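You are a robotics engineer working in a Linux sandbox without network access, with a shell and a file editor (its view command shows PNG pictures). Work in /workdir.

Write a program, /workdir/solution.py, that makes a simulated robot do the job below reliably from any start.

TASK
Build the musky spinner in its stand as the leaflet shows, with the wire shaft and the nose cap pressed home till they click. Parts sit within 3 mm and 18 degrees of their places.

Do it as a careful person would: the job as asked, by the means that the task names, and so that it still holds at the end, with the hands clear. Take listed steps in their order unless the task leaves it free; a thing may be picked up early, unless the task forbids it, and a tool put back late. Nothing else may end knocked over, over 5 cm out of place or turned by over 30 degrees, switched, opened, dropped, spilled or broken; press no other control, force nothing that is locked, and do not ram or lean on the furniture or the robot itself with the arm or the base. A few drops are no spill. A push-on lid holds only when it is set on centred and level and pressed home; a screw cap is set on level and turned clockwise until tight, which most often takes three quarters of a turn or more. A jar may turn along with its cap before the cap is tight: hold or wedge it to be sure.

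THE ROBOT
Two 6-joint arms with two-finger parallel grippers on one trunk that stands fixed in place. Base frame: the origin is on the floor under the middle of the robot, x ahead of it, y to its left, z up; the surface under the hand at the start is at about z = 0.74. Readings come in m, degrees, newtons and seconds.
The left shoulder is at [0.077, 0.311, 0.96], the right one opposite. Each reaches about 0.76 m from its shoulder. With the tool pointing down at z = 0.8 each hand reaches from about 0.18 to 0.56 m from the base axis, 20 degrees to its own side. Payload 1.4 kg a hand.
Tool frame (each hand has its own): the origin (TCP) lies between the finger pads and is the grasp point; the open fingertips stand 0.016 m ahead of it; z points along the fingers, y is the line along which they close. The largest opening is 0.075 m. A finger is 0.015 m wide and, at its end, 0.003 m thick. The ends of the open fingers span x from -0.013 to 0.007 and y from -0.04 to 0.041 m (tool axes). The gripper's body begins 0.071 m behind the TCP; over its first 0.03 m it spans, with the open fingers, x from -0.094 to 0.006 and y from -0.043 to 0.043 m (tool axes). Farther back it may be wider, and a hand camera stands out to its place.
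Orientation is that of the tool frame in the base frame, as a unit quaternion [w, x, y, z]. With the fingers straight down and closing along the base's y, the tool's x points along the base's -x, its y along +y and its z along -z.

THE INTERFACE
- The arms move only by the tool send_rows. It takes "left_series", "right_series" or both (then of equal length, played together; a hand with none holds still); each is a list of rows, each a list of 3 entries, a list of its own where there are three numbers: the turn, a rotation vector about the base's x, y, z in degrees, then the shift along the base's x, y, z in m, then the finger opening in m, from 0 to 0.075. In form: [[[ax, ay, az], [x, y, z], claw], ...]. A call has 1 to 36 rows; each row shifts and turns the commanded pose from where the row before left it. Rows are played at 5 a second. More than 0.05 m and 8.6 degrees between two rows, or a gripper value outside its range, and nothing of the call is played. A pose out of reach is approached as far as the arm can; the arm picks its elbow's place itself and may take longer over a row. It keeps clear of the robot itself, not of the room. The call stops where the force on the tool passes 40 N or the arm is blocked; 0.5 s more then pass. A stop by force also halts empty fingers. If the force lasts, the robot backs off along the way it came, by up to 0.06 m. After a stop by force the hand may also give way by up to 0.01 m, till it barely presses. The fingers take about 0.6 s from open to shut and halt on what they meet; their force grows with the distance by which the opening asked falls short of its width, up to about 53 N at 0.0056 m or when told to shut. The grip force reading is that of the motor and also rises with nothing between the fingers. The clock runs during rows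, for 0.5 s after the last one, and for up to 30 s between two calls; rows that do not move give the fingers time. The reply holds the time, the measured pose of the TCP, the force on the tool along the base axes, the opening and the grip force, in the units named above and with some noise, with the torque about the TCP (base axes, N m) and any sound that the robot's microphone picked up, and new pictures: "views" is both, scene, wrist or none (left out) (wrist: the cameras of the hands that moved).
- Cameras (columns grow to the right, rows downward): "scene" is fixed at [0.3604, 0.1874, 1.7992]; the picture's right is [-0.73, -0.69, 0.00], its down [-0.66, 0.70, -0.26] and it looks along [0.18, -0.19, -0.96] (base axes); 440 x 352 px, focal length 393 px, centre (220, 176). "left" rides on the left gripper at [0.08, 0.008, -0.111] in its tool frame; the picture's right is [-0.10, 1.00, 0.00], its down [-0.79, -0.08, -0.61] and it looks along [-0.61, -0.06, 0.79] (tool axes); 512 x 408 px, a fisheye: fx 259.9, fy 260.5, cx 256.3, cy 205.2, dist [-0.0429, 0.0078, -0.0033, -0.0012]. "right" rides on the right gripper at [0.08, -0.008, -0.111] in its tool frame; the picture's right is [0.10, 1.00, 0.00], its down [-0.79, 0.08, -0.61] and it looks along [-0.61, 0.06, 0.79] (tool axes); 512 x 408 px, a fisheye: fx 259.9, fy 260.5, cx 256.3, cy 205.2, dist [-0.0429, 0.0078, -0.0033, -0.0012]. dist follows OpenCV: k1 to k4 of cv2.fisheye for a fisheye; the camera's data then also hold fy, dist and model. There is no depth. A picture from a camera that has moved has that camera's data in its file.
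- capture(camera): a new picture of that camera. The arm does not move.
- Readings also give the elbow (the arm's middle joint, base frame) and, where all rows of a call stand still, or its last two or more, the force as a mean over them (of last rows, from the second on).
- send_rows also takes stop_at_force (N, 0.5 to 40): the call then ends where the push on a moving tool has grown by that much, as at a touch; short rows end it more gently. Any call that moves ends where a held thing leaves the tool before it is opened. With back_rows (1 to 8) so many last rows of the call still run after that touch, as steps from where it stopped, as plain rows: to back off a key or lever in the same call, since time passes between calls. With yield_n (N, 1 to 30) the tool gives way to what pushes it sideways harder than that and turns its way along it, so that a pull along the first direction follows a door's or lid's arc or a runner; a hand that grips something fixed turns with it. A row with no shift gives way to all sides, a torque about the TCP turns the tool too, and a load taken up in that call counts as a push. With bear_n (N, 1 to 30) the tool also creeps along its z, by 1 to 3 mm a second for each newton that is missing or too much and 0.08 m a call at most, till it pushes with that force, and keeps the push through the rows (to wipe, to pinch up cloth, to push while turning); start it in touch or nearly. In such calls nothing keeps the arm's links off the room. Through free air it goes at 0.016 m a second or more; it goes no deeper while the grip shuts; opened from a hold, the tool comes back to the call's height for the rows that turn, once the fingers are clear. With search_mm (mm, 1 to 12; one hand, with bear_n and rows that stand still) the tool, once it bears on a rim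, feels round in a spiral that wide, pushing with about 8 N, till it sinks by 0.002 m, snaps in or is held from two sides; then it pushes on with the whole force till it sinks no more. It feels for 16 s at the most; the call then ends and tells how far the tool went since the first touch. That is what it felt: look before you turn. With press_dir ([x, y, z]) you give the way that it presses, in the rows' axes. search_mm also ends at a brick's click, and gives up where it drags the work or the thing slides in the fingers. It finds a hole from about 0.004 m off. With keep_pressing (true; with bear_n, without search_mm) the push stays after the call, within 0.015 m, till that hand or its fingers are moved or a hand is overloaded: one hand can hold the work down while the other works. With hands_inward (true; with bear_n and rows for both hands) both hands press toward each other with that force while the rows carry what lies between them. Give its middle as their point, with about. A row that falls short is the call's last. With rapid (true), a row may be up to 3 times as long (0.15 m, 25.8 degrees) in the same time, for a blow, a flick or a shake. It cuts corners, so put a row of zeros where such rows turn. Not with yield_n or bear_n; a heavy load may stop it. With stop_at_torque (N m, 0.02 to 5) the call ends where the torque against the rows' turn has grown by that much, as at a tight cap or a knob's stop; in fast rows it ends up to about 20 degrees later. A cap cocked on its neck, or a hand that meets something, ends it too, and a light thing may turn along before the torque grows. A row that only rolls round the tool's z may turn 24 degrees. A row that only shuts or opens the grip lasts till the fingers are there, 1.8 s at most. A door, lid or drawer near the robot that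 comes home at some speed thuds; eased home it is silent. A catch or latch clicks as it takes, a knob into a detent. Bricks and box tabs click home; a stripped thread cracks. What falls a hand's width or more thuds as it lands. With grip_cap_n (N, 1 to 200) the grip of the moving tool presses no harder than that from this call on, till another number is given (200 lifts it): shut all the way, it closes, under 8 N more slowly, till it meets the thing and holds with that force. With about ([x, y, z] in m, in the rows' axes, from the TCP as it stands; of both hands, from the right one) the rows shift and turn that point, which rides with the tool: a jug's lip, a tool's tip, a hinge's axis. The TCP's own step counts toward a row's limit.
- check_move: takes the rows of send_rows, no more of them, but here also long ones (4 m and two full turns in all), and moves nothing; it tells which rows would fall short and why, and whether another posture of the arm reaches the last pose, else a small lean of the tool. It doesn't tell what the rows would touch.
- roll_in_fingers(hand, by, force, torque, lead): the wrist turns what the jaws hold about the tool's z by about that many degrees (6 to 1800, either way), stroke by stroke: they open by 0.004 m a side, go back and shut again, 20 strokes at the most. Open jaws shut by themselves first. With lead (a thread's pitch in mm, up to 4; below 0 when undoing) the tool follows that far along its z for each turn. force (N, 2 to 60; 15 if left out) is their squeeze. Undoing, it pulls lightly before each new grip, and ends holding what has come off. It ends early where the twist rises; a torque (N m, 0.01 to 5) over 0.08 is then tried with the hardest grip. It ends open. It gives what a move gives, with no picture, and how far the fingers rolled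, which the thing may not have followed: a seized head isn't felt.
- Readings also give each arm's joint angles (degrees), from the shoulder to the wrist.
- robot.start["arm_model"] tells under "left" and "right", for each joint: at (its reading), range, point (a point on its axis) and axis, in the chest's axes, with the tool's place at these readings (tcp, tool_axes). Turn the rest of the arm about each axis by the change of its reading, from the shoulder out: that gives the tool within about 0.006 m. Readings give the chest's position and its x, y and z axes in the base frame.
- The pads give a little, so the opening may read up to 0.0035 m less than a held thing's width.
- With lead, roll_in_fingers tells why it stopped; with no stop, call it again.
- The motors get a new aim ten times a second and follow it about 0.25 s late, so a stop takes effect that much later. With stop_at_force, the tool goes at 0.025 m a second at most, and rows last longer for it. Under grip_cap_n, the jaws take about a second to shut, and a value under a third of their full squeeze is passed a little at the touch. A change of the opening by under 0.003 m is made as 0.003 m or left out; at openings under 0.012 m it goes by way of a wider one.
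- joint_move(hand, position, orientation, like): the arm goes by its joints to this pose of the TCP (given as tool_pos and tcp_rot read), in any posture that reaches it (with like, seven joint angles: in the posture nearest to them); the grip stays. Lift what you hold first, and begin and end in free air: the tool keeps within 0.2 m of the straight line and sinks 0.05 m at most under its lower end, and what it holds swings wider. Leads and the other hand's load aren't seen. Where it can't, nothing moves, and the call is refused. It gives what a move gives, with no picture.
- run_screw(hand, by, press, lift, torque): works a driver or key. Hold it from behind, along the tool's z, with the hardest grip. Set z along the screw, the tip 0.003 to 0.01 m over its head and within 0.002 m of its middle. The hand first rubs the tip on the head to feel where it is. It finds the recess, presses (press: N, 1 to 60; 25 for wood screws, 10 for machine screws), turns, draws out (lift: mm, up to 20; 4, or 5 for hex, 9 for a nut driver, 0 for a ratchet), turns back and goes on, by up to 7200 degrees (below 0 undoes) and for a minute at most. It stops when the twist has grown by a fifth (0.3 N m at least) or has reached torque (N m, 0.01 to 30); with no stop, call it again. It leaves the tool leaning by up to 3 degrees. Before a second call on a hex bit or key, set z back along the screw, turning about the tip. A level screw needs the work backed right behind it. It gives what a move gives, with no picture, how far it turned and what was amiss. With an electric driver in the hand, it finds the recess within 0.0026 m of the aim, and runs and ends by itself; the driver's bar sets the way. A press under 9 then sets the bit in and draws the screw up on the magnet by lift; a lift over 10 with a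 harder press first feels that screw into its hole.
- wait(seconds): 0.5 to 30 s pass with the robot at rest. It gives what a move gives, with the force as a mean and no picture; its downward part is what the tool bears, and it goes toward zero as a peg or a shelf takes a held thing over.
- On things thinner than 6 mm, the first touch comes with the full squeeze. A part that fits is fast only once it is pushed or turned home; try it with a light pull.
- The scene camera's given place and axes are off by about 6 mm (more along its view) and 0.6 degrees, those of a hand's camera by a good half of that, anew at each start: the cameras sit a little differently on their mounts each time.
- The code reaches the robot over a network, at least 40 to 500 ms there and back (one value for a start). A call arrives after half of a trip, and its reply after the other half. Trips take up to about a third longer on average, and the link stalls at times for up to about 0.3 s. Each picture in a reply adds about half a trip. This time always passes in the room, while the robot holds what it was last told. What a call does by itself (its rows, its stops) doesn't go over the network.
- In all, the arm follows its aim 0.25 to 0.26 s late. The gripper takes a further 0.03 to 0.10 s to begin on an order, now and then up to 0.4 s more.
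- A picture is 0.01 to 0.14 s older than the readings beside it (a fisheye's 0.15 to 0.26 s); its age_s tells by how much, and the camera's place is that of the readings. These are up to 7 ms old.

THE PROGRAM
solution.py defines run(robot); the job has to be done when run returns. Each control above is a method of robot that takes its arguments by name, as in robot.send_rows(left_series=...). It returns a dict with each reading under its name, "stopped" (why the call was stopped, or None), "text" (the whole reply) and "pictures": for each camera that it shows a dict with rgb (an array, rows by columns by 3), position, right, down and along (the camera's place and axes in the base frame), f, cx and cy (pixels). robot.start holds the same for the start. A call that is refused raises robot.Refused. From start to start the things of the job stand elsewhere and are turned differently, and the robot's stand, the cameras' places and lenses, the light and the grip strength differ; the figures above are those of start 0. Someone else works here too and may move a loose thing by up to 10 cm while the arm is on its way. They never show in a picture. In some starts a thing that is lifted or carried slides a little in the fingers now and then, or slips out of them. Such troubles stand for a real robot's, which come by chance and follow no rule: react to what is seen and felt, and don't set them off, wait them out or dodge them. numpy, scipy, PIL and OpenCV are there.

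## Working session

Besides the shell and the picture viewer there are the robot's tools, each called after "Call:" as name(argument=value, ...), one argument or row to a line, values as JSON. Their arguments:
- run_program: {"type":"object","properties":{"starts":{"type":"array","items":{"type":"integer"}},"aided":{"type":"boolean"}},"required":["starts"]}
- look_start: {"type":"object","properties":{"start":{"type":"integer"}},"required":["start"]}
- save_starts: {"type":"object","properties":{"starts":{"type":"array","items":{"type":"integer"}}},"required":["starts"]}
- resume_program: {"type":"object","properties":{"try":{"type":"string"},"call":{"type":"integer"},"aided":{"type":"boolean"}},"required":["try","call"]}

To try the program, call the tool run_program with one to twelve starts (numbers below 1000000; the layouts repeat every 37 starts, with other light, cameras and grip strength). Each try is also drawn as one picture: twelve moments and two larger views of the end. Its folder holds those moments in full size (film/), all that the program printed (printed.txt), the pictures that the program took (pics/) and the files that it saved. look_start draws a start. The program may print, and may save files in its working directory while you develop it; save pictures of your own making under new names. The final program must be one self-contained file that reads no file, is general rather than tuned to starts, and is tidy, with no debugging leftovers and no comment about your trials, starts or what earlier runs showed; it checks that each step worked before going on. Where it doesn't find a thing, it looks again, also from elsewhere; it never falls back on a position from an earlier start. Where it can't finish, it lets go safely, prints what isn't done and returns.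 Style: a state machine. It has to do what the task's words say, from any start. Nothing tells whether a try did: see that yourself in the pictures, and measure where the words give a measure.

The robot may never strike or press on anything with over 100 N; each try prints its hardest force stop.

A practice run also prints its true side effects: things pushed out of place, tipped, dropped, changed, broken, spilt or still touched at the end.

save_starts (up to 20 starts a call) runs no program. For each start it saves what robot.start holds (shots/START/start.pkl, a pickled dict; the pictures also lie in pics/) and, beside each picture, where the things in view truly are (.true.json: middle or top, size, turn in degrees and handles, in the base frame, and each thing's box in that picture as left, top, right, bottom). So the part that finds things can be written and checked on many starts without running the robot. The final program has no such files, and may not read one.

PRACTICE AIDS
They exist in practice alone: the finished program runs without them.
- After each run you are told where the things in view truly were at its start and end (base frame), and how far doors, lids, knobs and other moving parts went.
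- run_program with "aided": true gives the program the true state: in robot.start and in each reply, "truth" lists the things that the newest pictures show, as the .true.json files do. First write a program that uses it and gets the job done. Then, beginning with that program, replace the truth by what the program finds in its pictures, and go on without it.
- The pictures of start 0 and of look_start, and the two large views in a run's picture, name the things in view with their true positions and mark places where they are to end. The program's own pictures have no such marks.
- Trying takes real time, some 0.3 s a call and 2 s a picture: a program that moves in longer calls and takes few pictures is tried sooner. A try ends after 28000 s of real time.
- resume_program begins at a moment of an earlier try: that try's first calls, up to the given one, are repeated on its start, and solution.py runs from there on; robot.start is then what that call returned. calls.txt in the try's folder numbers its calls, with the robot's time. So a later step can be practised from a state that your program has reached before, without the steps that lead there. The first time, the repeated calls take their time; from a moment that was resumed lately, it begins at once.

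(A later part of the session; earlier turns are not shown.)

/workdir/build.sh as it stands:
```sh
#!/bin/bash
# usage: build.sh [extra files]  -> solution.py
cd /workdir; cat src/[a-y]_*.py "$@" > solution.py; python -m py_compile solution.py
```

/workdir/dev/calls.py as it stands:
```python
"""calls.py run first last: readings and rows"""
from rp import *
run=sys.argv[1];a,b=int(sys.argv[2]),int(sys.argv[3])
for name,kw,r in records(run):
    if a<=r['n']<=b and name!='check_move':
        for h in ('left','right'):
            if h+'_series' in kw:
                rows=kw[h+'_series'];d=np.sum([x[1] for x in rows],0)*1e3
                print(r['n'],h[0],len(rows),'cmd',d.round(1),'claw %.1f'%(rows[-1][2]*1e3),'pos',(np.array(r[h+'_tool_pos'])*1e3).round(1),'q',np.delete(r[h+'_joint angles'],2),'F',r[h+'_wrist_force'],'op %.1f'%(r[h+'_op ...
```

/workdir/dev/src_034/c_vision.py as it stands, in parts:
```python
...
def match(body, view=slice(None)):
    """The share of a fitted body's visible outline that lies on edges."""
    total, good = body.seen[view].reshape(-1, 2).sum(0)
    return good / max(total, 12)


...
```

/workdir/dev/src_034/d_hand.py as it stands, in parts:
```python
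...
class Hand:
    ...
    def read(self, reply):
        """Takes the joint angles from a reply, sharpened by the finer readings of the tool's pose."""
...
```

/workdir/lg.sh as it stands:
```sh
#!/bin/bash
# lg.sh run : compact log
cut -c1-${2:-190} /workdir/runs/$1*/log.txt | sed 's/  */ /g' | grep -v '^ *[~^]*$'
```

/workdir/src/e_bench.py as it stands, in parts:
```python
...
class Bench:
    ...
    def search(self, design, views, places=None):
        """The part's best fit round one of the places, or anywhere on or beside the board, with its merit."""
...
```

Call:
run_program(
  starts=[0,1,2,3,4,5,6,7],
)

```text
start 0: the program ran to its end; ended at 742 s after 237 calls; force stops 0; side effects: none; picture: runs/035_start0/film.png
truly, at the start (base frame, m): wire stand middle [0.464, 0.029, 0.78], turned 106.0 degrees; silicone skirt middle [0.463, 0.35, 0.773], turned 39.0 degrees; bullet weight middle [0.45, 0.201, 0.774], turned -87.0 degrees; glass bead middle [0.455, -0.059, 0.769], turned -87.0 degrees; brass body middle [0.466, 0.272, 0.776], turned -87.0 degrees; glass bead middle [0.459, -0.129, 0.769], turned -87.0 degrees; large twin spoon middle [0.712, -0.172, 0.77], turned 167.0 degrees; glass bead middle [0.525, -0.055, 0.769], turned -87.0 degrees; glass bead middle [0.529, -0.125, 0.769], turned -87.0 degrees; small twin spoon middle [0.492, 0.128, 0.76], turned -110.0 degrees; wire shaft middle [0.63, 0.206, 0.865], turned -87.0 degrees; nose cap middle [0.53, 0.216, 0.776], turned -87.0 degrees; teal t-shirt middle [0.526, 0.514, 0.779], its own corners (two of the hem, then the upper outer ends) [[0.521, 0.434, 0.746], [0.503, 0.509, 0.745], [0.624, 0.531, 0.745], [0.453, 0.453, 0.747]], the middle of its top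 edge [0.579, 0.606, 0.746], 17% lying open; shallow basket middle [0.536, 0.505, 0.78], turned 0.0 degrees; folded teal t-shirt middle [0.532, -0.352, 0.792], turned -90.0 degrees; spinner kit board middle [0.548, 0.076, 0.77], turned -87.0 degrees
truly, at the end (base frame, m): wire stand middle [0.464, 0.029, 0.78], turned 106.0 degrees; silicone skirt middle [0.463, 0.35, 0.773], turned 39.0 degrees; bullet weight middle [0.45, 0.201, 0.774], turned -87.0 degrees; glass bead middle [0.455, -0.059, 0.769], turned -87.0 degrees; brass body middle [0.466, 0.272, 0.776], turned -87.0 degrees; glass bead middle [0.459, -0.129, 0.769], turned -87.0 degrees; large twin spoon middle [0.427, 0.19, 0.763], turned 160.0 degrees; glass bead middle [0.525, -0.055, 0.769], turned -87.0 degrees; glass bead middle [0.529, -0.125, 0.769], turned -87.0 degrees; small twin spoon middle [0.492, 0.128, 0.76], turned -110.0 degrees; wire shaft middle [0.355, 0.18, 0.747], turned 113.0 degrees; folded teal t-shirt middle [0.532, -0.352, 0.792], turned -90.0 degrees; folded teal t-shirt middle [0.537, -0.357, 0.771], turned -89.0 degrees; teal t-shirt middle [0.526, 0.514, 0.779], its own corners (two of the hem, then the upper outer ends) [[0.521, 0.434, 0.746], [0.503, 0.509, 0.745], [0.624, 0.531, 0.745], [0.453, 0.453, 0.747]], the middle of its top edge [0.579, 0.606, 0.746], 17% lying open; folded teal t-shirt middle [0.539, -0.353, 0.75], turned -91.0 degrees; shallow basket middle [0.536, 0.505, 0.78], turned 0.0 degrees
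offer: dropped for practice
fetch: the wire shaft is not where it was
choose: the wire shaft cannot be taken
choose: the wire shaft cannot be taken
choose: the wire shaft cannot be taken
choose: the wire shaft cannot be taken
choose: the wire shaft cannot be taken
choose: the wire shaft cannot be taken
Not done; still to be built in: wire shaft, skirt, bullet weight, first red bead, brass body, green bead, large twin spoon, white bead, second red bead, small twin spoon, nose cap

start 1: the program ran to its end; ended at 636 s after 268 calls; force stops 0; side effects: none; picture: runs/035_start1/film.png
truly, at the start (base frame, m): wire stand middle [0.476, -0.031, 0.78], turned 92.0 degrees; silicone skirt middle [0.446, 0.266, 0.773], turned -154.0 degrees; bullet weight middle [0.396, 0.154, 0.774], turned -91.0 degrees; glass bead middle [0.38, -0.106, 0.769], turned -91.0 degrees; brass body middle [0.418, 0.223, 0.776], turned -91.0 degrees; glass bead middle [0.378, -0.176, 0.769], turned -91.0 degrees; large twin spoon middle [0.587, -0.205, 0.775], turned -117.0 degrees; glass bead middle [0.45, -0.107, 0.769], turned -91.0 degrees; glass bead middle [0.448, -0.177, 0.769], turned -91.0 degrees; small twin spoon middle [0.419, 0.152, 0.76], turned -171.0 degrees; wire shaft middle [0.576, 0.145, 0.865], turned -91.0 degrees; nose cap middle [0.476, 0.162, 0.776], turned -91.0 degrees; teal t-shirt middle [0.476, 0.464, 0.779], its own corners (two of the hem, then the upper outer ends) [[0.471, 0.383, 0.746], [0.453, 0.459, 0.745], [0.574, 0.481, 0.745], [0.403, 0.403, 0.747]], the middle of its top edge [0.529, 0.556, 0.746], 17% lying open; shallow basket middle [0.486, 0.455, 0.78], turned 0.0 degrees; spinner kit board middle [0.483, 0.022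, 0.77], turned -91.0 degrees; folded teal t-shirt middle [0.482, -0.402, 0.792], turned -90.0 degrees
truly, at the end (base frame, m): wire stand middle [0.395, 0.009, 0.78], turned 86.0 degrees; silicone skirt middle [0.395, 0.01, 0.847], turned -165.0 degrees; bullet weight middle [0.395, 0.009, 0.882], turned -152.0 degrees; glass bead middle [0.38, -0.106, 0.769], turned -91.0 degrees; brass body middle [0.418, 0.223, 0.776], turned -91.0 degrees; glass bead middle [0.378, -0.176, 0.769], turned -91.0 degrees; large twin spoon middle [0.58, -0.202, 0.774], turned -117.0 degrees; glass bead middle [0.45, -0.107, 0.769], turned -91.0 degrees; glass bead middle [0.448, -0.177, 0.769], turned -91.0 degrees; small twin spoon middle [0.494, 0.265, 0.76], turned 128.0 degrees; wire shaft middle [0.395, 0.009, 0.903], turned -170.0 degrees; nose cap middle [0.476, 0.162, 0.776], turned -91.0 degrees; spinner kit board middle [0.483, 0.022, 0.77], turned -91.0 degrees; folded teal t-shirt middle [0.482, -0.402, 0.792], turned -90.0 degrees; folded teal t-shirt middle [0.487, -0.407, 0.771], turned -89.0 degrees; folded teal t-shirt middle [0.489, -0.403, 0.75], turned -91.0 degrees
offer: dropped for practice
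offer: dropped for practice

start 2: the program ran to its end; ended at 1320 s after 454 calls; force stops 0; side effects: none; picture: runs/035_start2/film.png
truly, at the start (base frame, m): wire stand middle [0.441, 0.127, 0.78], turned -51.0 degrees; silicone skirt middle [0.588, 0.397, 0.773], turned -109.0 degrees; bullet weight middle [0.394, 0.255, 0.774], turned -92.0 degrees; glass bead middle [0.377, -0.004, 0.769], turned -92.0 degrees; brass body middle [0.416, 0.325, 0.776], turned -92.0 degrees; glass bead middle [0.375, -0.074, 0.769], turned -92.0 degrees; large twin spoon middle [0.581, -0.124, 0.775], turned -47.0 degrees; glass bead middle [0.447, -0.006, 0.769], turned -92.0 degrees; glass bead middle [0.445, -0.076, 0.769], turned -92.0 degrees; small twin spoon middle [0.642, 0.004, 0.756], turned 160.0 degrees; wire shaft middle [0.574, 0.246, 0.865], turned -92.0 degrees; nose cap middle [0.474, 0.263, 0.776], turned -92.0 degrees; teal t-shirt middle [0.476, 0.564, 0.779], its own corners (two of the hem, then the upper outer ends) [[0.471, 0.483, 0.746], [0.453, 0.559, 0.745], [0.574, 0.581, 0.745], [0.403, 0.503, 0.747]], the middle of its top edge [0.529, 0.656, 0.746], 17% lying open; shallow basket middle [0.486, 0.555, 0.78], turned 0.0 degrees; folded teal t-shirt middle [0.482, -0.302, 0.792], turned -90.0 degrees; folded teal t-shirt middle [0.487, -0.307, 0.771], turned -89.0 degrees
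truly, at the end (base frame, m): wire stand middle [0.396, 0.068, 0.78], turned -44.0 degrees; silicone skirt middle [0.396, 0.069, 0.847], turned 153.0 degrees; bullet weight middle [0.396, 0.068, 0.882], turned -92.0 degrees; glass bead middle [0.375, -0.074, 0.769], turned -92.0 degrees; large twin spoon middle [0.617, -0.093, 0.763], turned -35.0 degrees; glass bead middle [0.447, -0.006, 0.769], turned -92.0 degrees; glass bead middle [0.445, -0.076, 0.769], turned -92.0 degrees; small twin spoon middle [0.642, 0.004, 0.756], turned 160.0 degrees; folded teal t-shirt middle [0.482, -0.302, 0.792], turned -90.0 degrees; folded teal t-shirt middle [0.487, -0.307, 0.771], turned -89.0 degrees; folded teal t-shirt middle [0.489, -0.303, 0.75], turned -91.0 degrees; teal t-shirt middle [0.476, 0.564, 0.779], its own corners (two of the hem, then the upper outer ends) [[0.471, 0.483, 0.746], [0.453, 0.559, 0.745], [0.574, 0.581, 0.745], [0.403, 0.503, 0.747]], the middle of its top edge [0.529, 0.656, 0.746], 17% lying open; shallow basket middle [0.486, 0.555, 0.78], turned 0.0 degrees; spinner kit board middle [0.48, 0.123, 0.77], turned -92.0 degrees
offer: dropped for practice
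choose: the first red bead is not where it was
choose: the first red bead is not where it was
choose: the first red bead is not where it was
choose: the first red bead cannot be taken
choose: the first red bead cannot be taken
choose: the first red bead cannot be taken
choose: the first red bead cannot be taken
Not done; still to be built in: first red bead, brass body, green bead, large twin spoon, white bead, second red bead, small twin spoon, nose cap

start 3: the program ran to its end; ended at 2317 s after 981 calls; force stops 0; side effects: none; picture: runs/035_start3/film.png
truly, at the start (base frame, m): wire stand middle [0.438, 0.122, 0.78], turned 89.0 degrees; silicone skirt middle [0.663, 0.339, 0.773], turned 176.0 degrees; bullet weight middle [0.404, 0.274, 0.774], turned -92.0 degrees; glass bead middle [0.384, 0.015, 0.769], turned -92.0 degrees; brass body middle [0.427, 0.343, 0.776], turned -92.0 degrees; glass bead middle [0.381, -0.055, 0.769], turned -92.0 degrees; large twin spoon middle [0.508, -0.058, 0.775], turned 115.0 degrees; glass bead middle [0.454, 0.012, 0.769], turned -92.0 degrees; glass bead middle [0.451, -0.058, 0.769], turned -92.0 degrees; small twin spoon middle [0.557, 0.079, 0.76], turned -36.0 degrees; wire shaft middle [0.584, 0.262, 0.865], turned -92.0 degrees; nose cap middle [0.485, 0.281, 0.776], turned -92.0 degrees; teal t-shirt middle [0.476, 0.564, 0.779], its own corners (two of the hem, then the upper outer ends) [[0.471, 0.483, 0.746], [0.453, 0.559, 0.745], [0.574, 0.58, 0.745], [0.403, 0.503, 0.747]], the middle of its top edge [0.529, 0.655, 0.746], 17% lying open; shallow basket middle [0.486, 0.555, 0.78], turned 0.0 degrees; folded teal t-shirt middle [0.482, -0.302, 0.792], turned -90.0 degrees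; spinner kit board middle [0.489, 0.14, 0.77], turned -92.0 degrees
truly, at the end (base frame, m): wire stand middle [0.378, 0.101, 0.78], turned 90.0 degrees; silicone skirt middle [0.378, 0.101, 0.847], turned 145.0 degrees; bullet weight middle [0.378, 0.101, 0.882], turned -161.0 degrees; glass bead middle [0.378, 0.101, 0.899], turned -54.0 degrees; brass body middle [0.378, 0.101, 0.918], turned -96.0 degrees; glass bead middle [0.544, 0.17, 0.755], turned -116.0 degrees; large twin spoon middle [0.554, -0.037, 0.763], turned 115.0 degrees; glass bead middle [0.454, 0.012, 0.769], turned -92.0 degrees; glass bead middle [0.451, -0.058, 0.769], turned -92.0 degrees; small twin spoon middle [0.557, 0.079, 0.76], turned -36.0 degrees; wire shaft middle [0.378, 0.101, 0.903], turned -127.0 degrees; nose cap middle [0.485, 0.281, 0.776], turned -92.0 degrees; folded teal t-shirt middle [0.482, -0.302, 0.792], turned -90.0 degrees; folded teal t-shirt middle [0.486, -0.307, 0.771], turned -89.0 degrees; folded teal t-shirt middle [0.489, -0.303, 0.75], turned -91.0 degrees; teal t-shirt middle [0.476, 0.564, 0.779], its own corners (two of the hem, then the upper outer ends) [[0.471, 0.483, 0.746], [0.453, 0.559, 0.745], [0.574, 0.58, 0.745], [0.403, 0.503, 0.747]], the middle of its top edge [0.529, 0.655, 0.746], 17% lying open
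offer: dropped for practice
offer: dropped for practice
thread: the green bead does not go on
thread: the green bead does not go on
thread: the green bead does not go on
thread: the green bead does not go on
thread: the green bead does not go on
thread: the green bead does not go on
thread: the green bead does not go on
Not done; still to be built in: green bead, large twin spoon, white bead, second red bead, small twin spoon, nose cap

start 4: the program ran to its end; ended at 984 s after 333 calls; force stops 0; side effects: none; picture: runs/035_start4/film.png
truly, at the start (base frame, m): wire stand middle [0.493, 0.098, 0.78], turned 162.0 degrees; silicone skirt middle [0.487, 0.343, 0.773], turned -162.0 degrees; bullet weight middle [0.44, 0.22, 0.774], turned -89.0 degrees; glass bead middle [0.437, -0.04, 0.769], turned -89.0 degrees; brass body middle [0.459, 0.29, 0.776], turned -89.0 degrees; glass bead middle [0.439, -0.11, 0.769], turned -89.0 degrees; large twin spoon middle [0.522, -0.177, 0.775], turned 172.0 degrees; glass bead middle [0.507, -0.039, 0.769], turned -89.0 degrees; glass bead middle [0.509, -0.109, 0.769], turned -89.0 degrees; small twin spoon middle [0.614, 0.287, 0.761], turned -17.0 degrees; wire shaft middle [0.621, 0.219, 0.865], turned -89.0 degrees; nose cap middle [0.52, 0.232, 0.776], turned -89.0 degrees; spinner kit board middle [0.534, 0.092, 0.77], turned -89.0 degrees; teal t-shirt middle [0.526, 0.514, 0.779], its own corners (two of the hem, then the upper outer ends) [[0.521, 0.433, 0.746], [0.503, 0.509, 0.745], [0.624, 0.53, 0.745], [0.453, 0.453, 0.747]], the middle of its top edge [0.579, 0.605, 0.746], 17% lying open; folded teal t-shirt middle [0.532, -0.352, 0.792], turned -90.0 degrees; shallow basket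 middle [0.536, 0.505, 0.78], turned 0.0 degrees
truly, at the end (base frame, m): wire stand middle [0.42, 0.043, 0.78], turned 161.0 degrees; silicone skirt middle [0.419, 0.042, 0.847], turned 150.0 degrees; bullet weight middle [0.419, 0.043, 0.882], turned -137.0 degrees; glass bead middle [0.432, -0.018, 0.755], turned -176.0 degrees; brass body middle [0.459, 0.29, 0.776], turned -89.0 degrees; glass bead middle [0.439, -0.11, 0.769], turned -89.0 degrees; large twin spoon middle [0.529, -0.132, 0.763], turned 172.0 degrees; glass bead middle [0.507, -0.039, 0.769], turned -89.0 degrees; glass bead middle [0.509, -0.109, 0.769], turned -89.0 degrees; small twin spoon middle [0.614, 0.287, 0.761], turned -17.0 degrees; wire shaft middle [0.42, 0.043, 0.903], turned -175.0 degrees; nose cap middle [0.52, 0.232, 0.776], turned -89.0 degrees; folded teal t-shirt middle [0.532, -0.352, 0.792], turned -90.0 degrees; folded teal t-shirt middle [0.536, -0.357, 0.771], turned -89.0 degrees; teal t-shirt middle [0.526, 0.514, 0.779], its own corners (two of the hem, then the upper outer ends) [[0.521, 0.433, 0.746], [0.503, 0.509, 0.745], [0.624, 0.53, 0.745], [0.453, 0.453, 0.747]], the middle of its top edge [0.579, 0.605, 0.746], 17% lying open; folded teal t-shirt middle [0.539, -0.353, 0.75], turned -91.0 degrees
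offer: dropped for practice
offer: dropped for practice
choose: the first red bead cannot be taken
choose: the first red bead cannot be taken
choose: the first red bead cannot be taken
choose: the first red bead cannot be taken
choose: the first red bead cannot be taken
choose: the first red bead cannot be taken
choose: the first red bead cannot be taken
Not done; still to be built in: first red bead, brass body, green bead, large twin spoon, white bead, second red bead, small twin spoon, nose cap

start 5: the program ran to its end; ended at 748 s after 241 calls; force stops 0; side effects: none; picture: runs/035_start5/film.png
truly, at the start (base frame, m): wire stand middle [0.531, 0.079, 0.78], turned 13.0 degrees; silicone skirt middle [0.551, 0.258, 0.773], turned -78.0 degrees; bullet weight middle [0.461, 0.203, 0.774], turned -89.0 degrees; glass bead middle [0.456, -0.057, 0.769], turned -89.0 degrees; brass body middle [0.48, 0.273, 0.776], turned -89.0 degrees; glass bead middle [0.457, -0.127, 0.769], turned -89.0 degrees; large twin spoon middle [0.592, -0.113, 0.775], turned -28.0 degrees; glass bead middle [0.526, -0.056, 0.769], turned -89.0 degrees; glass bead middle [0.527, -0.126, 0.769], turned -89.0 degrees; small twin spoon middle [0.655, 0.139, 0.76], turned 23.0 degrees; wire shaft middle [0.641, 0.201, 0.865], turned -89.0 degrees; nose cap middle [0.541, 0.215, 0.776], turned -89.0 degrees; teal t-shirt middle [0.526, 0.514, 0.779], its own corners (two of the hem, then the upper outer ends) [[0.521, 0.434, 0.746], [0.503, 0.509, 0.745], [0.624, 0.531, 0.745], [0.453, 0.453, 0.747]], the middle of its top edge [0.579, 0.606, 0.746], 17% lying open; shallow basket middle [0.536, 0.505, 0.78], turned 0.0 degrees; folded teal t-shirt middle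 [0.532, -0.352, 0.792], turned -90.0 degrees; folded teal t-shirt middle [0.537, -0.357, 0.771], turned -89.0 degrees
truly, at the end (base frame, m): wire stand middle [0.441, 0.025, 0.78], turned 4.0 degrees; silicone skirt middle [0.551, 0.258, 0.773], turned -78.0 degrees; bullet weight middle [0.461, 0.203, 0.774], turned -89.0 degrees; glass bead middle [0.456, -0.057, 0.769], turned -89.0 degrees; brass body middle [0.48, 0.273, 0.776], turned -89.0 degrees; glass bead middle [0.457, -0.127, 0.769], turned -89.0 degrees; large twin spoon middle [0.568, -0.157, 0.763], turned -28.0 degrees; glass bead middle [0.526, -0.056, 0.769], turned -89.0 degrees; glass bead middle [0.527, -0.126, 0.769], turned -89.0 degrees; small twin spoon middle [0.655, 0.139, 0.76], turned 23.0 degrees; wire shaft middle [0.705, 0.182, 0.782], turned -86.0 degrees; nose cap middle [0.541, 0.215, 0.776], turned -89.0 degrees; folded teal t-shirt middle [0.532, -0.352, 0.792], turned -90.0 degrees; folded teal t-shirt middle [0.537, -0.357, 0.771], turned -89.0 degrees; folded teal t-shirt middle [0.539, -0.353, 0.75], turned -91.0 degrees; teal t-shirt middle [0.526, 0.514, 0.779], its own corners (two of the hem, then the upper outer ends) [[0.521, 0.434, 0.746], [0.503, 0.509, 0.745], [0.624, 0.531, 0.745], [0.453, 0.453, 0.747]], the middle of its top edge [0.579, 0.606, 0.746], 17% lying open
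offer: dropped for practice
choose: the wire shaft is not where it was
choose: the wire shaft cannot be taken
choose: the wire shaft cannot be taken
choose: the wire shaft cannot be taken
choose: the wire shaft cannot be taken
choose: the wire shaft cannot be taken
choose: the wire shaft cannot be taken
Not done; still to be built in: wire shaft, skirt, bullet weight, first red bead, brass body, green bead, large twin spoon, white bead, second red bead, small twin spoon, nose cap

start 6: the program ran to its end; ended at 2056 s after 734 calls; force stops 0; side effects: none; picture: runs/035_start6/film.png
truly, at the start (base frame, m): wire stand middle [0.423, 0.123, 0.78], turned -115.0 degrees; silicone skirt middle [0.584, 0.404, 0.773], turned 67.0 degrees; bullet weight middle [0.402, 0.265, 0.774], turned -89.0 degrees; glass bead middle [0.394, 0.005, 0.769], turned -89.0 degrees; brass body middle [0.421, 0.336, 0.776], turned -89.0 degrees; glass bead middle [0.395, -0.065, 0.769], turned -89.0 degrees; large twin spoon middle [0.547, -0.111, 0.775], turned -10.0 degrees; glass bead middle [0.464, 0.006, 0.769], turned -89.0 degrees; glass bead middle [0.465, -0.064, 0.769], turned -89.0 degrees; small twin spoon middle [0.535, 0.088, 0.76], turned 51.0 degrees; wire shaft middle [0.582, 0.262, 0.865], turned -89.0 degrees; nose cap middle [0.482, 0.276, 0.776], turned -89.0 degrees; folded teal t-shirt middle [0.482, -0.302, 0.792], turned -90.0 degrees; teal t-shirt middle [0.476, 0.564, 0.779], its own corners (two of the hem, then the upper outer ends) [[0.471, 0.483, 0.746], [0.453, 0.559, 0.745], [0.574, 0.58, 0.745], [0.403, 0.503, 0.747]], the middle of its top edge [0.529, 0.655, 0.746], 17% lying open; folded teal t-shirt middle [0.486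, -0.307, 0.771], turned -89.0 degrees; shallow basket middle [0.486, 0.555, 0.78], turned 0.0 degrees
truly, at the end (base frame, m): wire stand middle [0.412, 0.08, 0.78], turned -117.0 degrees; silicone skirt middle [0.412, 0.08, 0.847], turned -5.0 degrees; bullet weight middle [0.412, 0.081, 0.882], turned -90.0 degrees; glass bead middle [0.402, 0.038, 0.771], turned -91.0 degrees; glass bead middle [0.395, -0.065, 0.769], turned -89.0 degrees; large twin spoon middle [0.556, -0.062, 0.763], turned -11.0 degrees; glass bead middle [0.464, 0.006, 0.769], turned -89.0 degrees; glass bead middle [0.465, -0.064, 0.769], turned -89.0 degrees; small twin spoon middle [0.535, 0.088, 0.76], turned 51.0 degrees; folded teal t-shirt middle [0.482, -0.302, 0.792], turned -90.0 degrees; folded teal t-shirt middle [0.486, -0.307, 0.771], turned -89.0 degrees; folded teal t-shirt middle [0.489, -0.303, 0.75], turned -91.0 degrees; teal t-shirt middle [0.476, 0.564, 0.779], its own corners (two of the hem, then the upper outer ends) [[0.471, 0.483, 0.746], [0.453, 0.559, 0.745], [0.574, 0.58, 0.745], [0.403, 0.503, 0.747]], the middle of its top edge [0.529, 0.655, 0.746], 17% lying open; shallow basket middle [0.486, 0.555, 0.78], turned 0.0 degrees; spinner kit board middle [0.493, 0.136, 0.77], turned -89.0 degrees
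offer: dropped for practice
find: the first red bead is nowhere to be seen
find: the first red bead is nowhere to be seen
choose: the first red bead is not where it was
choose: the first red bead is not where it was
find: the first red bead is nowhere to be seen
find: the first red bead is nowhere to be seen
find: the first red bead is nowhere to be seen
Not done; still to be built in: first red bead, brass body, green bead, large twin spoon, white bead, second red bead, small twin spoon, nose cap

start 7: the program ran to its end; ended at 2801 s after 1102 calls; force stops 0; side effects: none; picture: runs/035_start7/film.png
truly, at the start (base frame, m): wire stand middle [0.458, 0.115, 0.78], turned -35.0 degrees; silicone skirt middle [0.597, 0.305, 0.773], turned -64.0 degrees; bullet weight middle [0.452, 0.221, 0.774], turned -91.0 degrees; glass bead middle [0.439, -0.039, 0.769], turned -91.0 degrees; brass body middle [0.473, 0.29, 0.776], turned -91.0 degrees; glass bead middle [0.438, -0.109, 0.769], turned -91.0 degrees; large twin spoon middle [0.54, -0.158, 0.775], turned 14.0 degrees; glass bead middle [0.509, -0.04, 0.769], turned -91.0 degrees; glass bead middle [0.508, -0.11, 0.769], turned -91.0 degrees; small twin spoon middle [0.615, 0.102, 0.76], turned 90.0 degrees; wire shaft middle [0.632, 0.213, 0.865], turned -91.0 degrees; nose cap middle [0.533, 0.23, 0.776], turned -91.0 degrees; teal t-shirt middle [0.526, 0.514, 0.779], its own corners (two of the hem, then the upper outer ends) [[0.521, 0.434, 0.746], [0.503, 0.509, 0.745], [0.624, 0.531, 0.745], [0.453, 0.453, 0.747]], the middle of its top edge [0.579, 0.606, 0.746], 17% lying open; shallow basket middle [0.536, 0.505, 0.78], turned 0.0 degrees; folded teal t-shirt middle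 [0.532, -0.352, 0.792], turned -90.0 degrees; folded teal t-shirt middle [0.537, -0.357, 0.771], turned -89.0 degrees
truly, at the end (base frame, m): wire stand middle [0.428, 0.046, 0.78], turned -43.0 degrees; silicone skirt middle [0.428, 0.046, 0.847], turned -90.0 degrees; bullet weight middle [0.428, 0.045, 0.882], turned -83.0 degrees; glass bead middle [0.428, 0.046, 0.899], turned -103.0 degrees; brass body middle [0.427, 0.046, 0.918], turned -109.0 degrees; glass bead middle [0.427, 0.046, 0.937], turned -51.0 degrees; large twin spoon middle [0.428, 0.046, 0.932], turned -91.0 degrees; glass bead middle [0.47, -0.01, 0.755], turned -106.0 degrees; glass bead middle [0.508, -0.11, 0.769], turned -92.0 degrees; small twin spoon middle [0.615, 0.102, 0.76], turned 90.0 degrees; wire shaft middle [0.428, 0.046, 0.903], turned -138.0 degrees; nose cap middle [0.532, 0.23, 0.776], turned -107.0 degrees; folded teal t-shirt middle [0.532, -0.352, 0.792], turned -90.0 degrees; folded teal t-shirt middle [0.537, -0.357, 0.771], turned -89.0 degrees; folded teal t-shirt middle [0.539, -0.353, 0.75], turned -91.0 degrees; teal t-shirt middle [0.526, 0.514, 0.779], its own corners (two of the hem, then the upper outer ends) [[0.521, 0.434, 0.746], [0.503, 0.509, 0.745], [0.624, 0.531, 0.745], [0.453, 0.453, 0.747]], the middle of its top edge [0.579, 0.606, 0.746], 17% lying open
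press: the wire shaft has not clicked
press: the wire shaft has not clicked
press: the wire shaft has not clicked
choose: the wire shaft is not where it was
choose: the wire shaft is not where it was
choose: the wire shaft cannot be taken
choose: the wire shaft is not where it was
offer: dropped for practice
thread: the white bead does not go on
check: the white bead is not on the stand
choose: the white bead cannot be taken
choose: the white bead cannot be taken
choose: the white bead cannot be taken
choose: the white bead cannot be taken
choose: the white bead cannot be taken
Not done; still to be built in: white bead, second red bead, small twin spoon, nose cap
```

```bash
cd /workdir && ./build.sh dev/hook.py; ./lg.sh 035_start7 165 | awk '/fetch wire/{c++} c>=1' | grep -v 'every row\|register' | sed -n '1,34p'
```

```text
[76] t=219 cpu=44 fetch wire shaft left lean 58 cost 1.9 q [ -1. 49. 93. -8. 55. -26.]
 [89] held 0.73(86) [-0.68 0.01 -0.44 0.02 -0.32 -0.03] opening 14.4
[89] t=243 cpu=45 offer wire shaft 
[93] t=252 cpu=47 align wire shaft 
 [95] obs foot [ 0.24 1.96 96.56] tilt 1.2 part 0.74(85)/0.68(27) [0.03 0.06 0.23] col 0.65(140)/0.86(160) [ 1.19 0.03 -0.9 ] w 206 126deg
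 [97] obs foot [-2.08 0.24 91.05] tilt 0.6 part 0.77(85)/0.73(26) [ 0.06 -0.05 0.08] col 0.71(146)/0.89(160) [ 0.16 0.08 -0.57] 
 [99] obs foot [-0.96 -0.37 86.91] tilt 0.2 part 0.79(85)/0.82(26) [ 0.05 -0.02 -0.05] col 0.65(149)/0.93(158) [ 0.07 0.08 -0.13] 
 [101] obs foot [ 1.17 -0.72 85.55] tilt 0.2 part 0.78(85)/0.63(29) [0.01 0.01 0.01] col 0.66(151)/0.94(157) [-0.36 -0.1 -0.07] 
 [103] obs foot [ 1.09 -0.68 85.43] tilt 0.8 part 0.76(85)/0.64(29) [ 0.06 -0.06 0.03] col 0.64(150)/0.90(157) [ 0.13 -0.07 0.03] 
 [105] obs foot [-1.03 1.46 82.29] tilt 1.1 part 0.75(85)/0.72(29) [ 0.04 -0.07 -0.08] col 0.60(151)/0.92(157) [-0.16 0.03 0.21] 
 [107] obs foot [ 0.23 -0.67 84.11] tilt 0.3 part 0.74(85)/0.67(30) [ 0.19 -0.23 -0.13] col 0.63(150)/0.91(157) [ 0.24 0.21 -0.2 ] 
[107] t=265 cpu=48 thread wire shaft 
 [111] obs foot [ 0.35 -0.85 73.63] tilt 0.4 part 0.85(79)/0.78(32) [-0.13 0.07 -0.09] col 0.65(160)/0.93(156) [ 0.13 -0.05 -0.37] w 211 124deg
 [111] is_on offset [ 0.79 73.63] tug 0.0
[111] t=270 cpu=48 lower wire shaft 
[112] t=272 cpu=48 press wire shaft 
 [114] press [-109.49 -47.23 78.74] F [ 0.1 -0.8 0.2] lag [-0.22 0.15 -0.15 0.29 -0.21 -0.21] op 14.4
 [116] press [-109.45 -47.1 78.65] F [-2. 0.4 -1.9] lag [-0.02 0.19 -0.19 0.35 -0.25 -0.1 ] op 14.4
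 [118] press [-109.86 -46.22 76.67] F [ 2.5 -1.6 -0.8] lag [-0.14 0.02 -0.11 0.01 -0.45 -0.21] op 14.4
 [120] press [-110.17 -46.89 73.6 ] F [-0.4 -1.8 -0.5] lag [ 0.3 -0.29 -0.07 0.25 0.18 0.02] op 14.4
 [122] obs foot [ 0.75 -0.48 65.19] tilt 0.8 part 0.90(67)/0.72(27) [-0.01 0.02 0.08] col 0.69(186)/0.95(152) [-0.18 0.16 0.57] 
 [124] press [-110.48 -45.85 72.36] F [-0.2 -0.6 -0.9] lag [-0.12 0.29 -0.78 0.99 -0.03 -0.22] op 14.4
 [126] obs foot [-0.23 0.21 64.75] tilt 0.7 part 0.90(67)/0.71(25) [ 0.04 -0.05 0. ] col 0.69(185)/0.87(153) [ 0.5 0.5 -0.22] 
 [128] press [-110.7 -46.79 70.29] F [-0.9 0.7 -0.8] lag [-0.07 -0.02 -0.52 0.76 -0.09 -0.01] op 14.4
 [130] obs foot [ 0.48 -0.28 62.19] tilt 0.5 part 0.99(52)/0.81(21) [-0. -0.02 -0.06] col 0.65(177)/0.94(152) [-0.47 0.09 0.21] 
 [132] press [-110.42 -46.64 70.12] F [ 0.1 -0.2 -0.3] lag [ 0.01 0.38 -0.47 0.39 -0.02 0.04] op 14.4
 [134] obs foot [ 0.34 -0.31 62.14] tilt 0.3 part 0.96(51)/0.76(21) [ 0.07 -0.08 -0.02] col 0.63(177)/0.96(152) [-0.01 0.23 0.07] 
 [136] press [-110.29 -47.22 70.13] F [-1.1 1.3 -0.7] lag [-0.05 0.3 -0.56 0.82 -0.06 -0.22] op 14.4
 [136] TROUBLE the wire shaft has not clicked
[136] t=305 cpu=49 recover wire shaft 
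 [143] measure stand 0.88(183)/0.76(172) [-112.29 -45.48 0.08] tilt 1 [-1.39 0.84 0.08 -0.29 0.75 0. ]
[143] t=324 cpu=50 offer wire shaft 
[147] t=335 cpu=51 align wire shaft 
 [149] obs foot [-0.47 1.08 98.83] tilt 0.5 part 0.77(83)/0.40(19) [ 0.1 -0.09 -0.05] col 0.63(139)/0.92(145) [ 1.35 0.8 -1.13] w 238 101deg
```

```bash
cd /workdir && ./lg.sh 035_start7 130 | awk '/fetch wire/{c++} c>=1' | grep -v 'every row\|register' | sed -n '35,175p' | grep -E 'TEXT|TROUBLE|t=|press \[' | sed -E 's/ F \[.*lag/ lag/; s/ op .*//' | awk '/press \[/{p=$0; n++; if(n%8==0||n%8==5) print; next}{print}' | head -60 | cut -c1-110; cd dev; python calls.py 035_start7 127 137 | cut -c1-200
```

```text
[157] t=348 cpu=57 thread wire shaft 
[161] t=354 cpu=58 lower wire shaft 
[162] t=358 cpu=58 press wire shaft 
 [174] press [-112.06 -46.08 70.18] lag [ 0.01 0.55 -0.6 0.39 -0.15 -0.14]
 [186] press [-111.94 -45.76 70.8 ] lag [ 0.06 0.65 -0.55 0.14 -0.05 -0.29]
 [186] TROUBLE the wire shaft has not clicked
[186] t=398 cpu=67 recover wire shaft 
[193] t=416 cpu=68 offer wire shaft 
[197] t=426 cpu=69 align wire shaft 
[203] t=435 cpu=76 thread wire shaft 
[207] t=443 cpu=78 lower wire shaft 
[208] t=447 cpu=78 press wire shaft 
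 [220] press [-112.22 -46.79 70.21] lag [-0.19 0.63 -0.7 0.36 -0.38 -0.09]
 [232] press [-112.23 -46.79 70.34] lag [ 0.06 0.64 -0.53 -0.02 0.07 0.1 ]
 [232] TROUBLE the wire shaft has not clicked
[232] t=486 cpu=86 recover wire shaft 
[234] t=491 cpu=86 set_down wire shaft 
[240] t=504 cpu=86 arrange wire shaft 
[245] t=518 cpu=88 choose wire shaft 
[251] t=535 cpu=98 fetch wire shaft left SHIFT lean 110 cost 1.3 q [18. 49. 77. 39. 95. 15.]
[263] t=569 cpu=99 set_down wire shaft 
[269] t=581 cpu=100 arrange wire shaft 
[274] t=595 cpu=101 choose wire shaft 
[280] t=613 cpu=120 fetch wire shaft left SHIFT lean 90 cost 0.7 q [20. 47. 81. 57. 90. -2.]
[290] t=655 cpu=121 set_down wire shaft 
[298] t=671 cpu=121 arrange wire shaft 
[303] t=685 cpu=122 choose wire shaft 
 [307] TROUBLE the wire shaft is not where it was
[307] t=696 cpu=131 recover wire shaft 
[307] t=696 cpu=131 reorient wire shaft 
[315] t=723 cpu=141 find wire shaft 
[395] t=1011 cpu=258 arrange wire shaft 
[401] t=1047 cpu=259 choose wire shaft 
 [405] TROUBLE the wire shaft is not where it was
[405] t=1058 cpu=263 recover wire shaft 
[405] t=1058 cpu=263 find wire shaft 
[414] t=1094 cpu=286 arrange wire shaft 
[420] t=1126 cpu=287 choose wire shaft 
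 [425] TROUBLE the wire shaft cannot be taken
[425] t=1141 cpu=293 recover wire shaft 
[425] t=1141 cpu=293 reorient wire shaft 
[433] t=1162 cpu=299 find wire shaft 
[433] t=1162 cpu=299 arrange wire shaft 
[439] t=1184 cpu=300 choose wire shaft 
 [444] TROUBLE the wire shaft is not where it was
[444] t=1199 cpu=306 recover wire shaft 
[444] t=1199 cpu=306 find wire shaft 
[454] t=1238 cpu=325 arrange wire shaft 
[459] t=1268 cpu=326 choose wire shaft 
[463] t=1278 cpu=336 fetch wire shaft left SHIFT lean 90 cost 0.5 q [ 3. 39. 95. 48. 90. 13.]
[473] t=1308 cpu=338 set_down wire shaft 
[479] t=1323 cpu=338 arrange wire shaft 
[485] t=1342 cpu=339 choose wire shaft 
[489] t=1356 cpu=354 fetch wire shaft left SHIFT lean 90 cost 0.6 q [ -2. 41. 92. 52. 90. -29.]
[498] t=1391 cpu=355 set_down wire shaft 
[505] t=1411 cpu=356 arrange wire shaft 
[510] t=1425 cpu=357 choose wire shaft 
[516] t=1443 cpu=371 fetch wire shaft left SHIFT lean 90 cost 1.1 q [ 25. 55. 66. 64. 91. -42.]
[528] t=1483 cpu=372 set_down wire shaft 
[534] t=1495 cpu=372 arrange wire shaft 
128 l 17 cmd [-0.5 -1.  -0.6] claw 0.0 pos [431.4  54.6 815.1] q [ 27.6  26.  129.4 -24.9  70.4 -14.3] F [-0.9, 0.7, -0.8] op 14.4  
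132 l 17 cmd [-0.6 -0.1 -2.2] claw 0.0 pos [431.3  54.8 815.2] q [ 27.6  25.9 129.2 -24.3  70.4 -14.4] F [0.1, -0.2, -0.3] op 14.4  
136 l 19 cmd [-0.1  0.3  0.1] claw 0.0 pos [431.3  54.4 815.2] q [ 27.6  25.9 129.2 -24.5  70.5 -14.2] F [-1.1, 1.3, -0.7] op 14.4  
137 l 2 cmd [0. 0. 0.] claw 0.0 pos [431.2  54.2 815.2] q [ 27.7  25.9 129.2 -24.5  70.6 -14.2] F [-0.7, -0.1, -0.2] op 14.4  
```

```bash
cd /workdir/dev && cat > q28.py <<'E'
import glob,re,sys
which=sys.argv[1]
for f in sorted(glob.glob('/workdir/runs/03[3-9]_*/log.txt')):
    L=open(f).read().split('\n');out=[];on=False;pin=None
    for l in L:
        m=re.match(r'\[\d+\] t=\d+ cpu=\d+ (\w+) (.*)',l)
        if m:
            if on and m[1]!='press': out.append('|')
            on=m[1]=='press' and which in m[2]
        m=re.search(r'press \[ *(\S+) +(\S+) +([\d.]+)',l)
        if on and m: out.append(m[3][:5])
        m=re.search(r'obs foot \[ *\S+ +\S+ +([\d.]+)',l)
        if on and m: out.append('(%s)'%m[1][:5])
        if on and re.search('heard.*(snap|click)',l): out.append('*')
    print(f.split('/')[-2][1:].replace('start',''),*out[:26])
E
python q28.py shaft | cut -c1-150
```

```text
33_18 73.88 73.18 * 72.14 |
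33_19 81.47 * 73.11 |
33_23 79.1 74.77 74.2 * 73.15 |
33_24 74.57 74.42 74.25 * 73.03 |
33_27 77.3 75.58 74.62 * 73.2 |
33_33 76.04 74.27 73.94 * 72.58 |
33_53 76.81 73.93 * 72.36 |
33_65 79.83 75.51 74.26 * 72.88 |
33_68 73.88 72.57 72.83 * 71.42 |
33_71 74.25 * 72.14 |
33_73 78.63 74.27 72.58 * 70.6 |
33_76 77.51 75.21 74.29 * 72.61 |
34_105 75.34 75.23 75.19 * 73.87 |
34_26 77.53 73.48 73.32 * 71.48 |
34_29 78.95 76.85 75.51 * 73.61 |
34_30 73.24 72.89 72.8 * 71.55 |
34_32 74.68 73.47 * 71.84 |
34_37 76.28 73.88 73.45 * 72.27 |
34_38 73.95 73.04 73.07 * 71.76 |
34_40 75.69 72.28 * 71.18 |
34_41 78. 74.8 * 73.06 |
34_42 75.82 73.64 * 71.83 |
34_49 81.25 78.71 76.76 * 73.57 |
34_56 80.53 80.32 * 72.97 |
35_0
35_1 76.75 * 73.59 |
35_2 73.31 73.62 73.57 * 72.24 |
35_3 76.13 74.73 74.45 * 72.72 |
35_4 80.1 75. 74.26 * 72.43 |
35_5
35_6 76.09 73.68 73.62 73.35 (62.45) * 71.08 |
35_7 78.74 78.65 76.67 73.6 (65.19) 72.36 (64.75) 70.29 (62.19) 70.12 (62.14) 70.13 | 75.14 72.94 71.15 70.35 (62.27) 70.18 (62.54) 70.45 (62.55) 70.5
```

```bash
cd /workdir/dev && cat > q29.py <<'E'
import glob,re
for f in sorted(glob.glob('/workdir/runs/0[23][0-9]_*/log.txt')):
    run=f.split('/')[-2].replace('start','')
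    if int(run[:3])<28: continue
    part=st=None;out=[]
    for l in open(f):
        m=re.match(r'\[(\d+)\] t=\d+ cpu=\d+ (\w+) (.*?)( left| right| *$)',l)
        if m: st,part,n=m[2],m[3],m[1]
        if 'TROUBLE' in l and 'left the tool' in l: out.append('OUT:%s/%s@%s'%(part,st,n))
        m=re.search(r'(SLID|held \S+) +\[(.*?)\]',l)
        if m:
            d=[abs(float(x)) for x in m[2].split()]
            if max(d[:3])>2.6 and 'spoon' not in part: out.append('%s:%s/%s %.1f'%(m[1][:4],part,st,max(d[:3])))
    if out: print(run,*out,sep='  ')
E
python q29.py | cut -c1-220
```

```text
028_4  SLID:bullet weight/align 3.0
028_8  SLID:bullet weight/align 2.8  SLID:bullet weight/align 3.6  SLID:brass body/align 3.0  OUT:large twin spoon/set_down@430
029_10  SLID:skirt/align 4.0
029_11  SLID:skirt/align 3.8
029_12  held:skirt/fetch 2.8
032_21  OUT:stand/set_down@62
032_25  SLID:skirt/align 2.6  held:bullet weight/fetch 4.7
033_76  held:stand/fetch 2.8
034_105  OUT:stand/fetch@53  OUT:small twin spoon/fetch@500  OUT:small twin spoon/recover@513
034_41  OUT:large twin spoon/set_down@370
034_42  OUT:small twin spoon/offer@528
034_49  held:stand/fetch 2.9
035_3  held:stand/fetch 3.1
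035_7  held:stand/fetch 5.8  held:wire shaft/fetch 3.0
```

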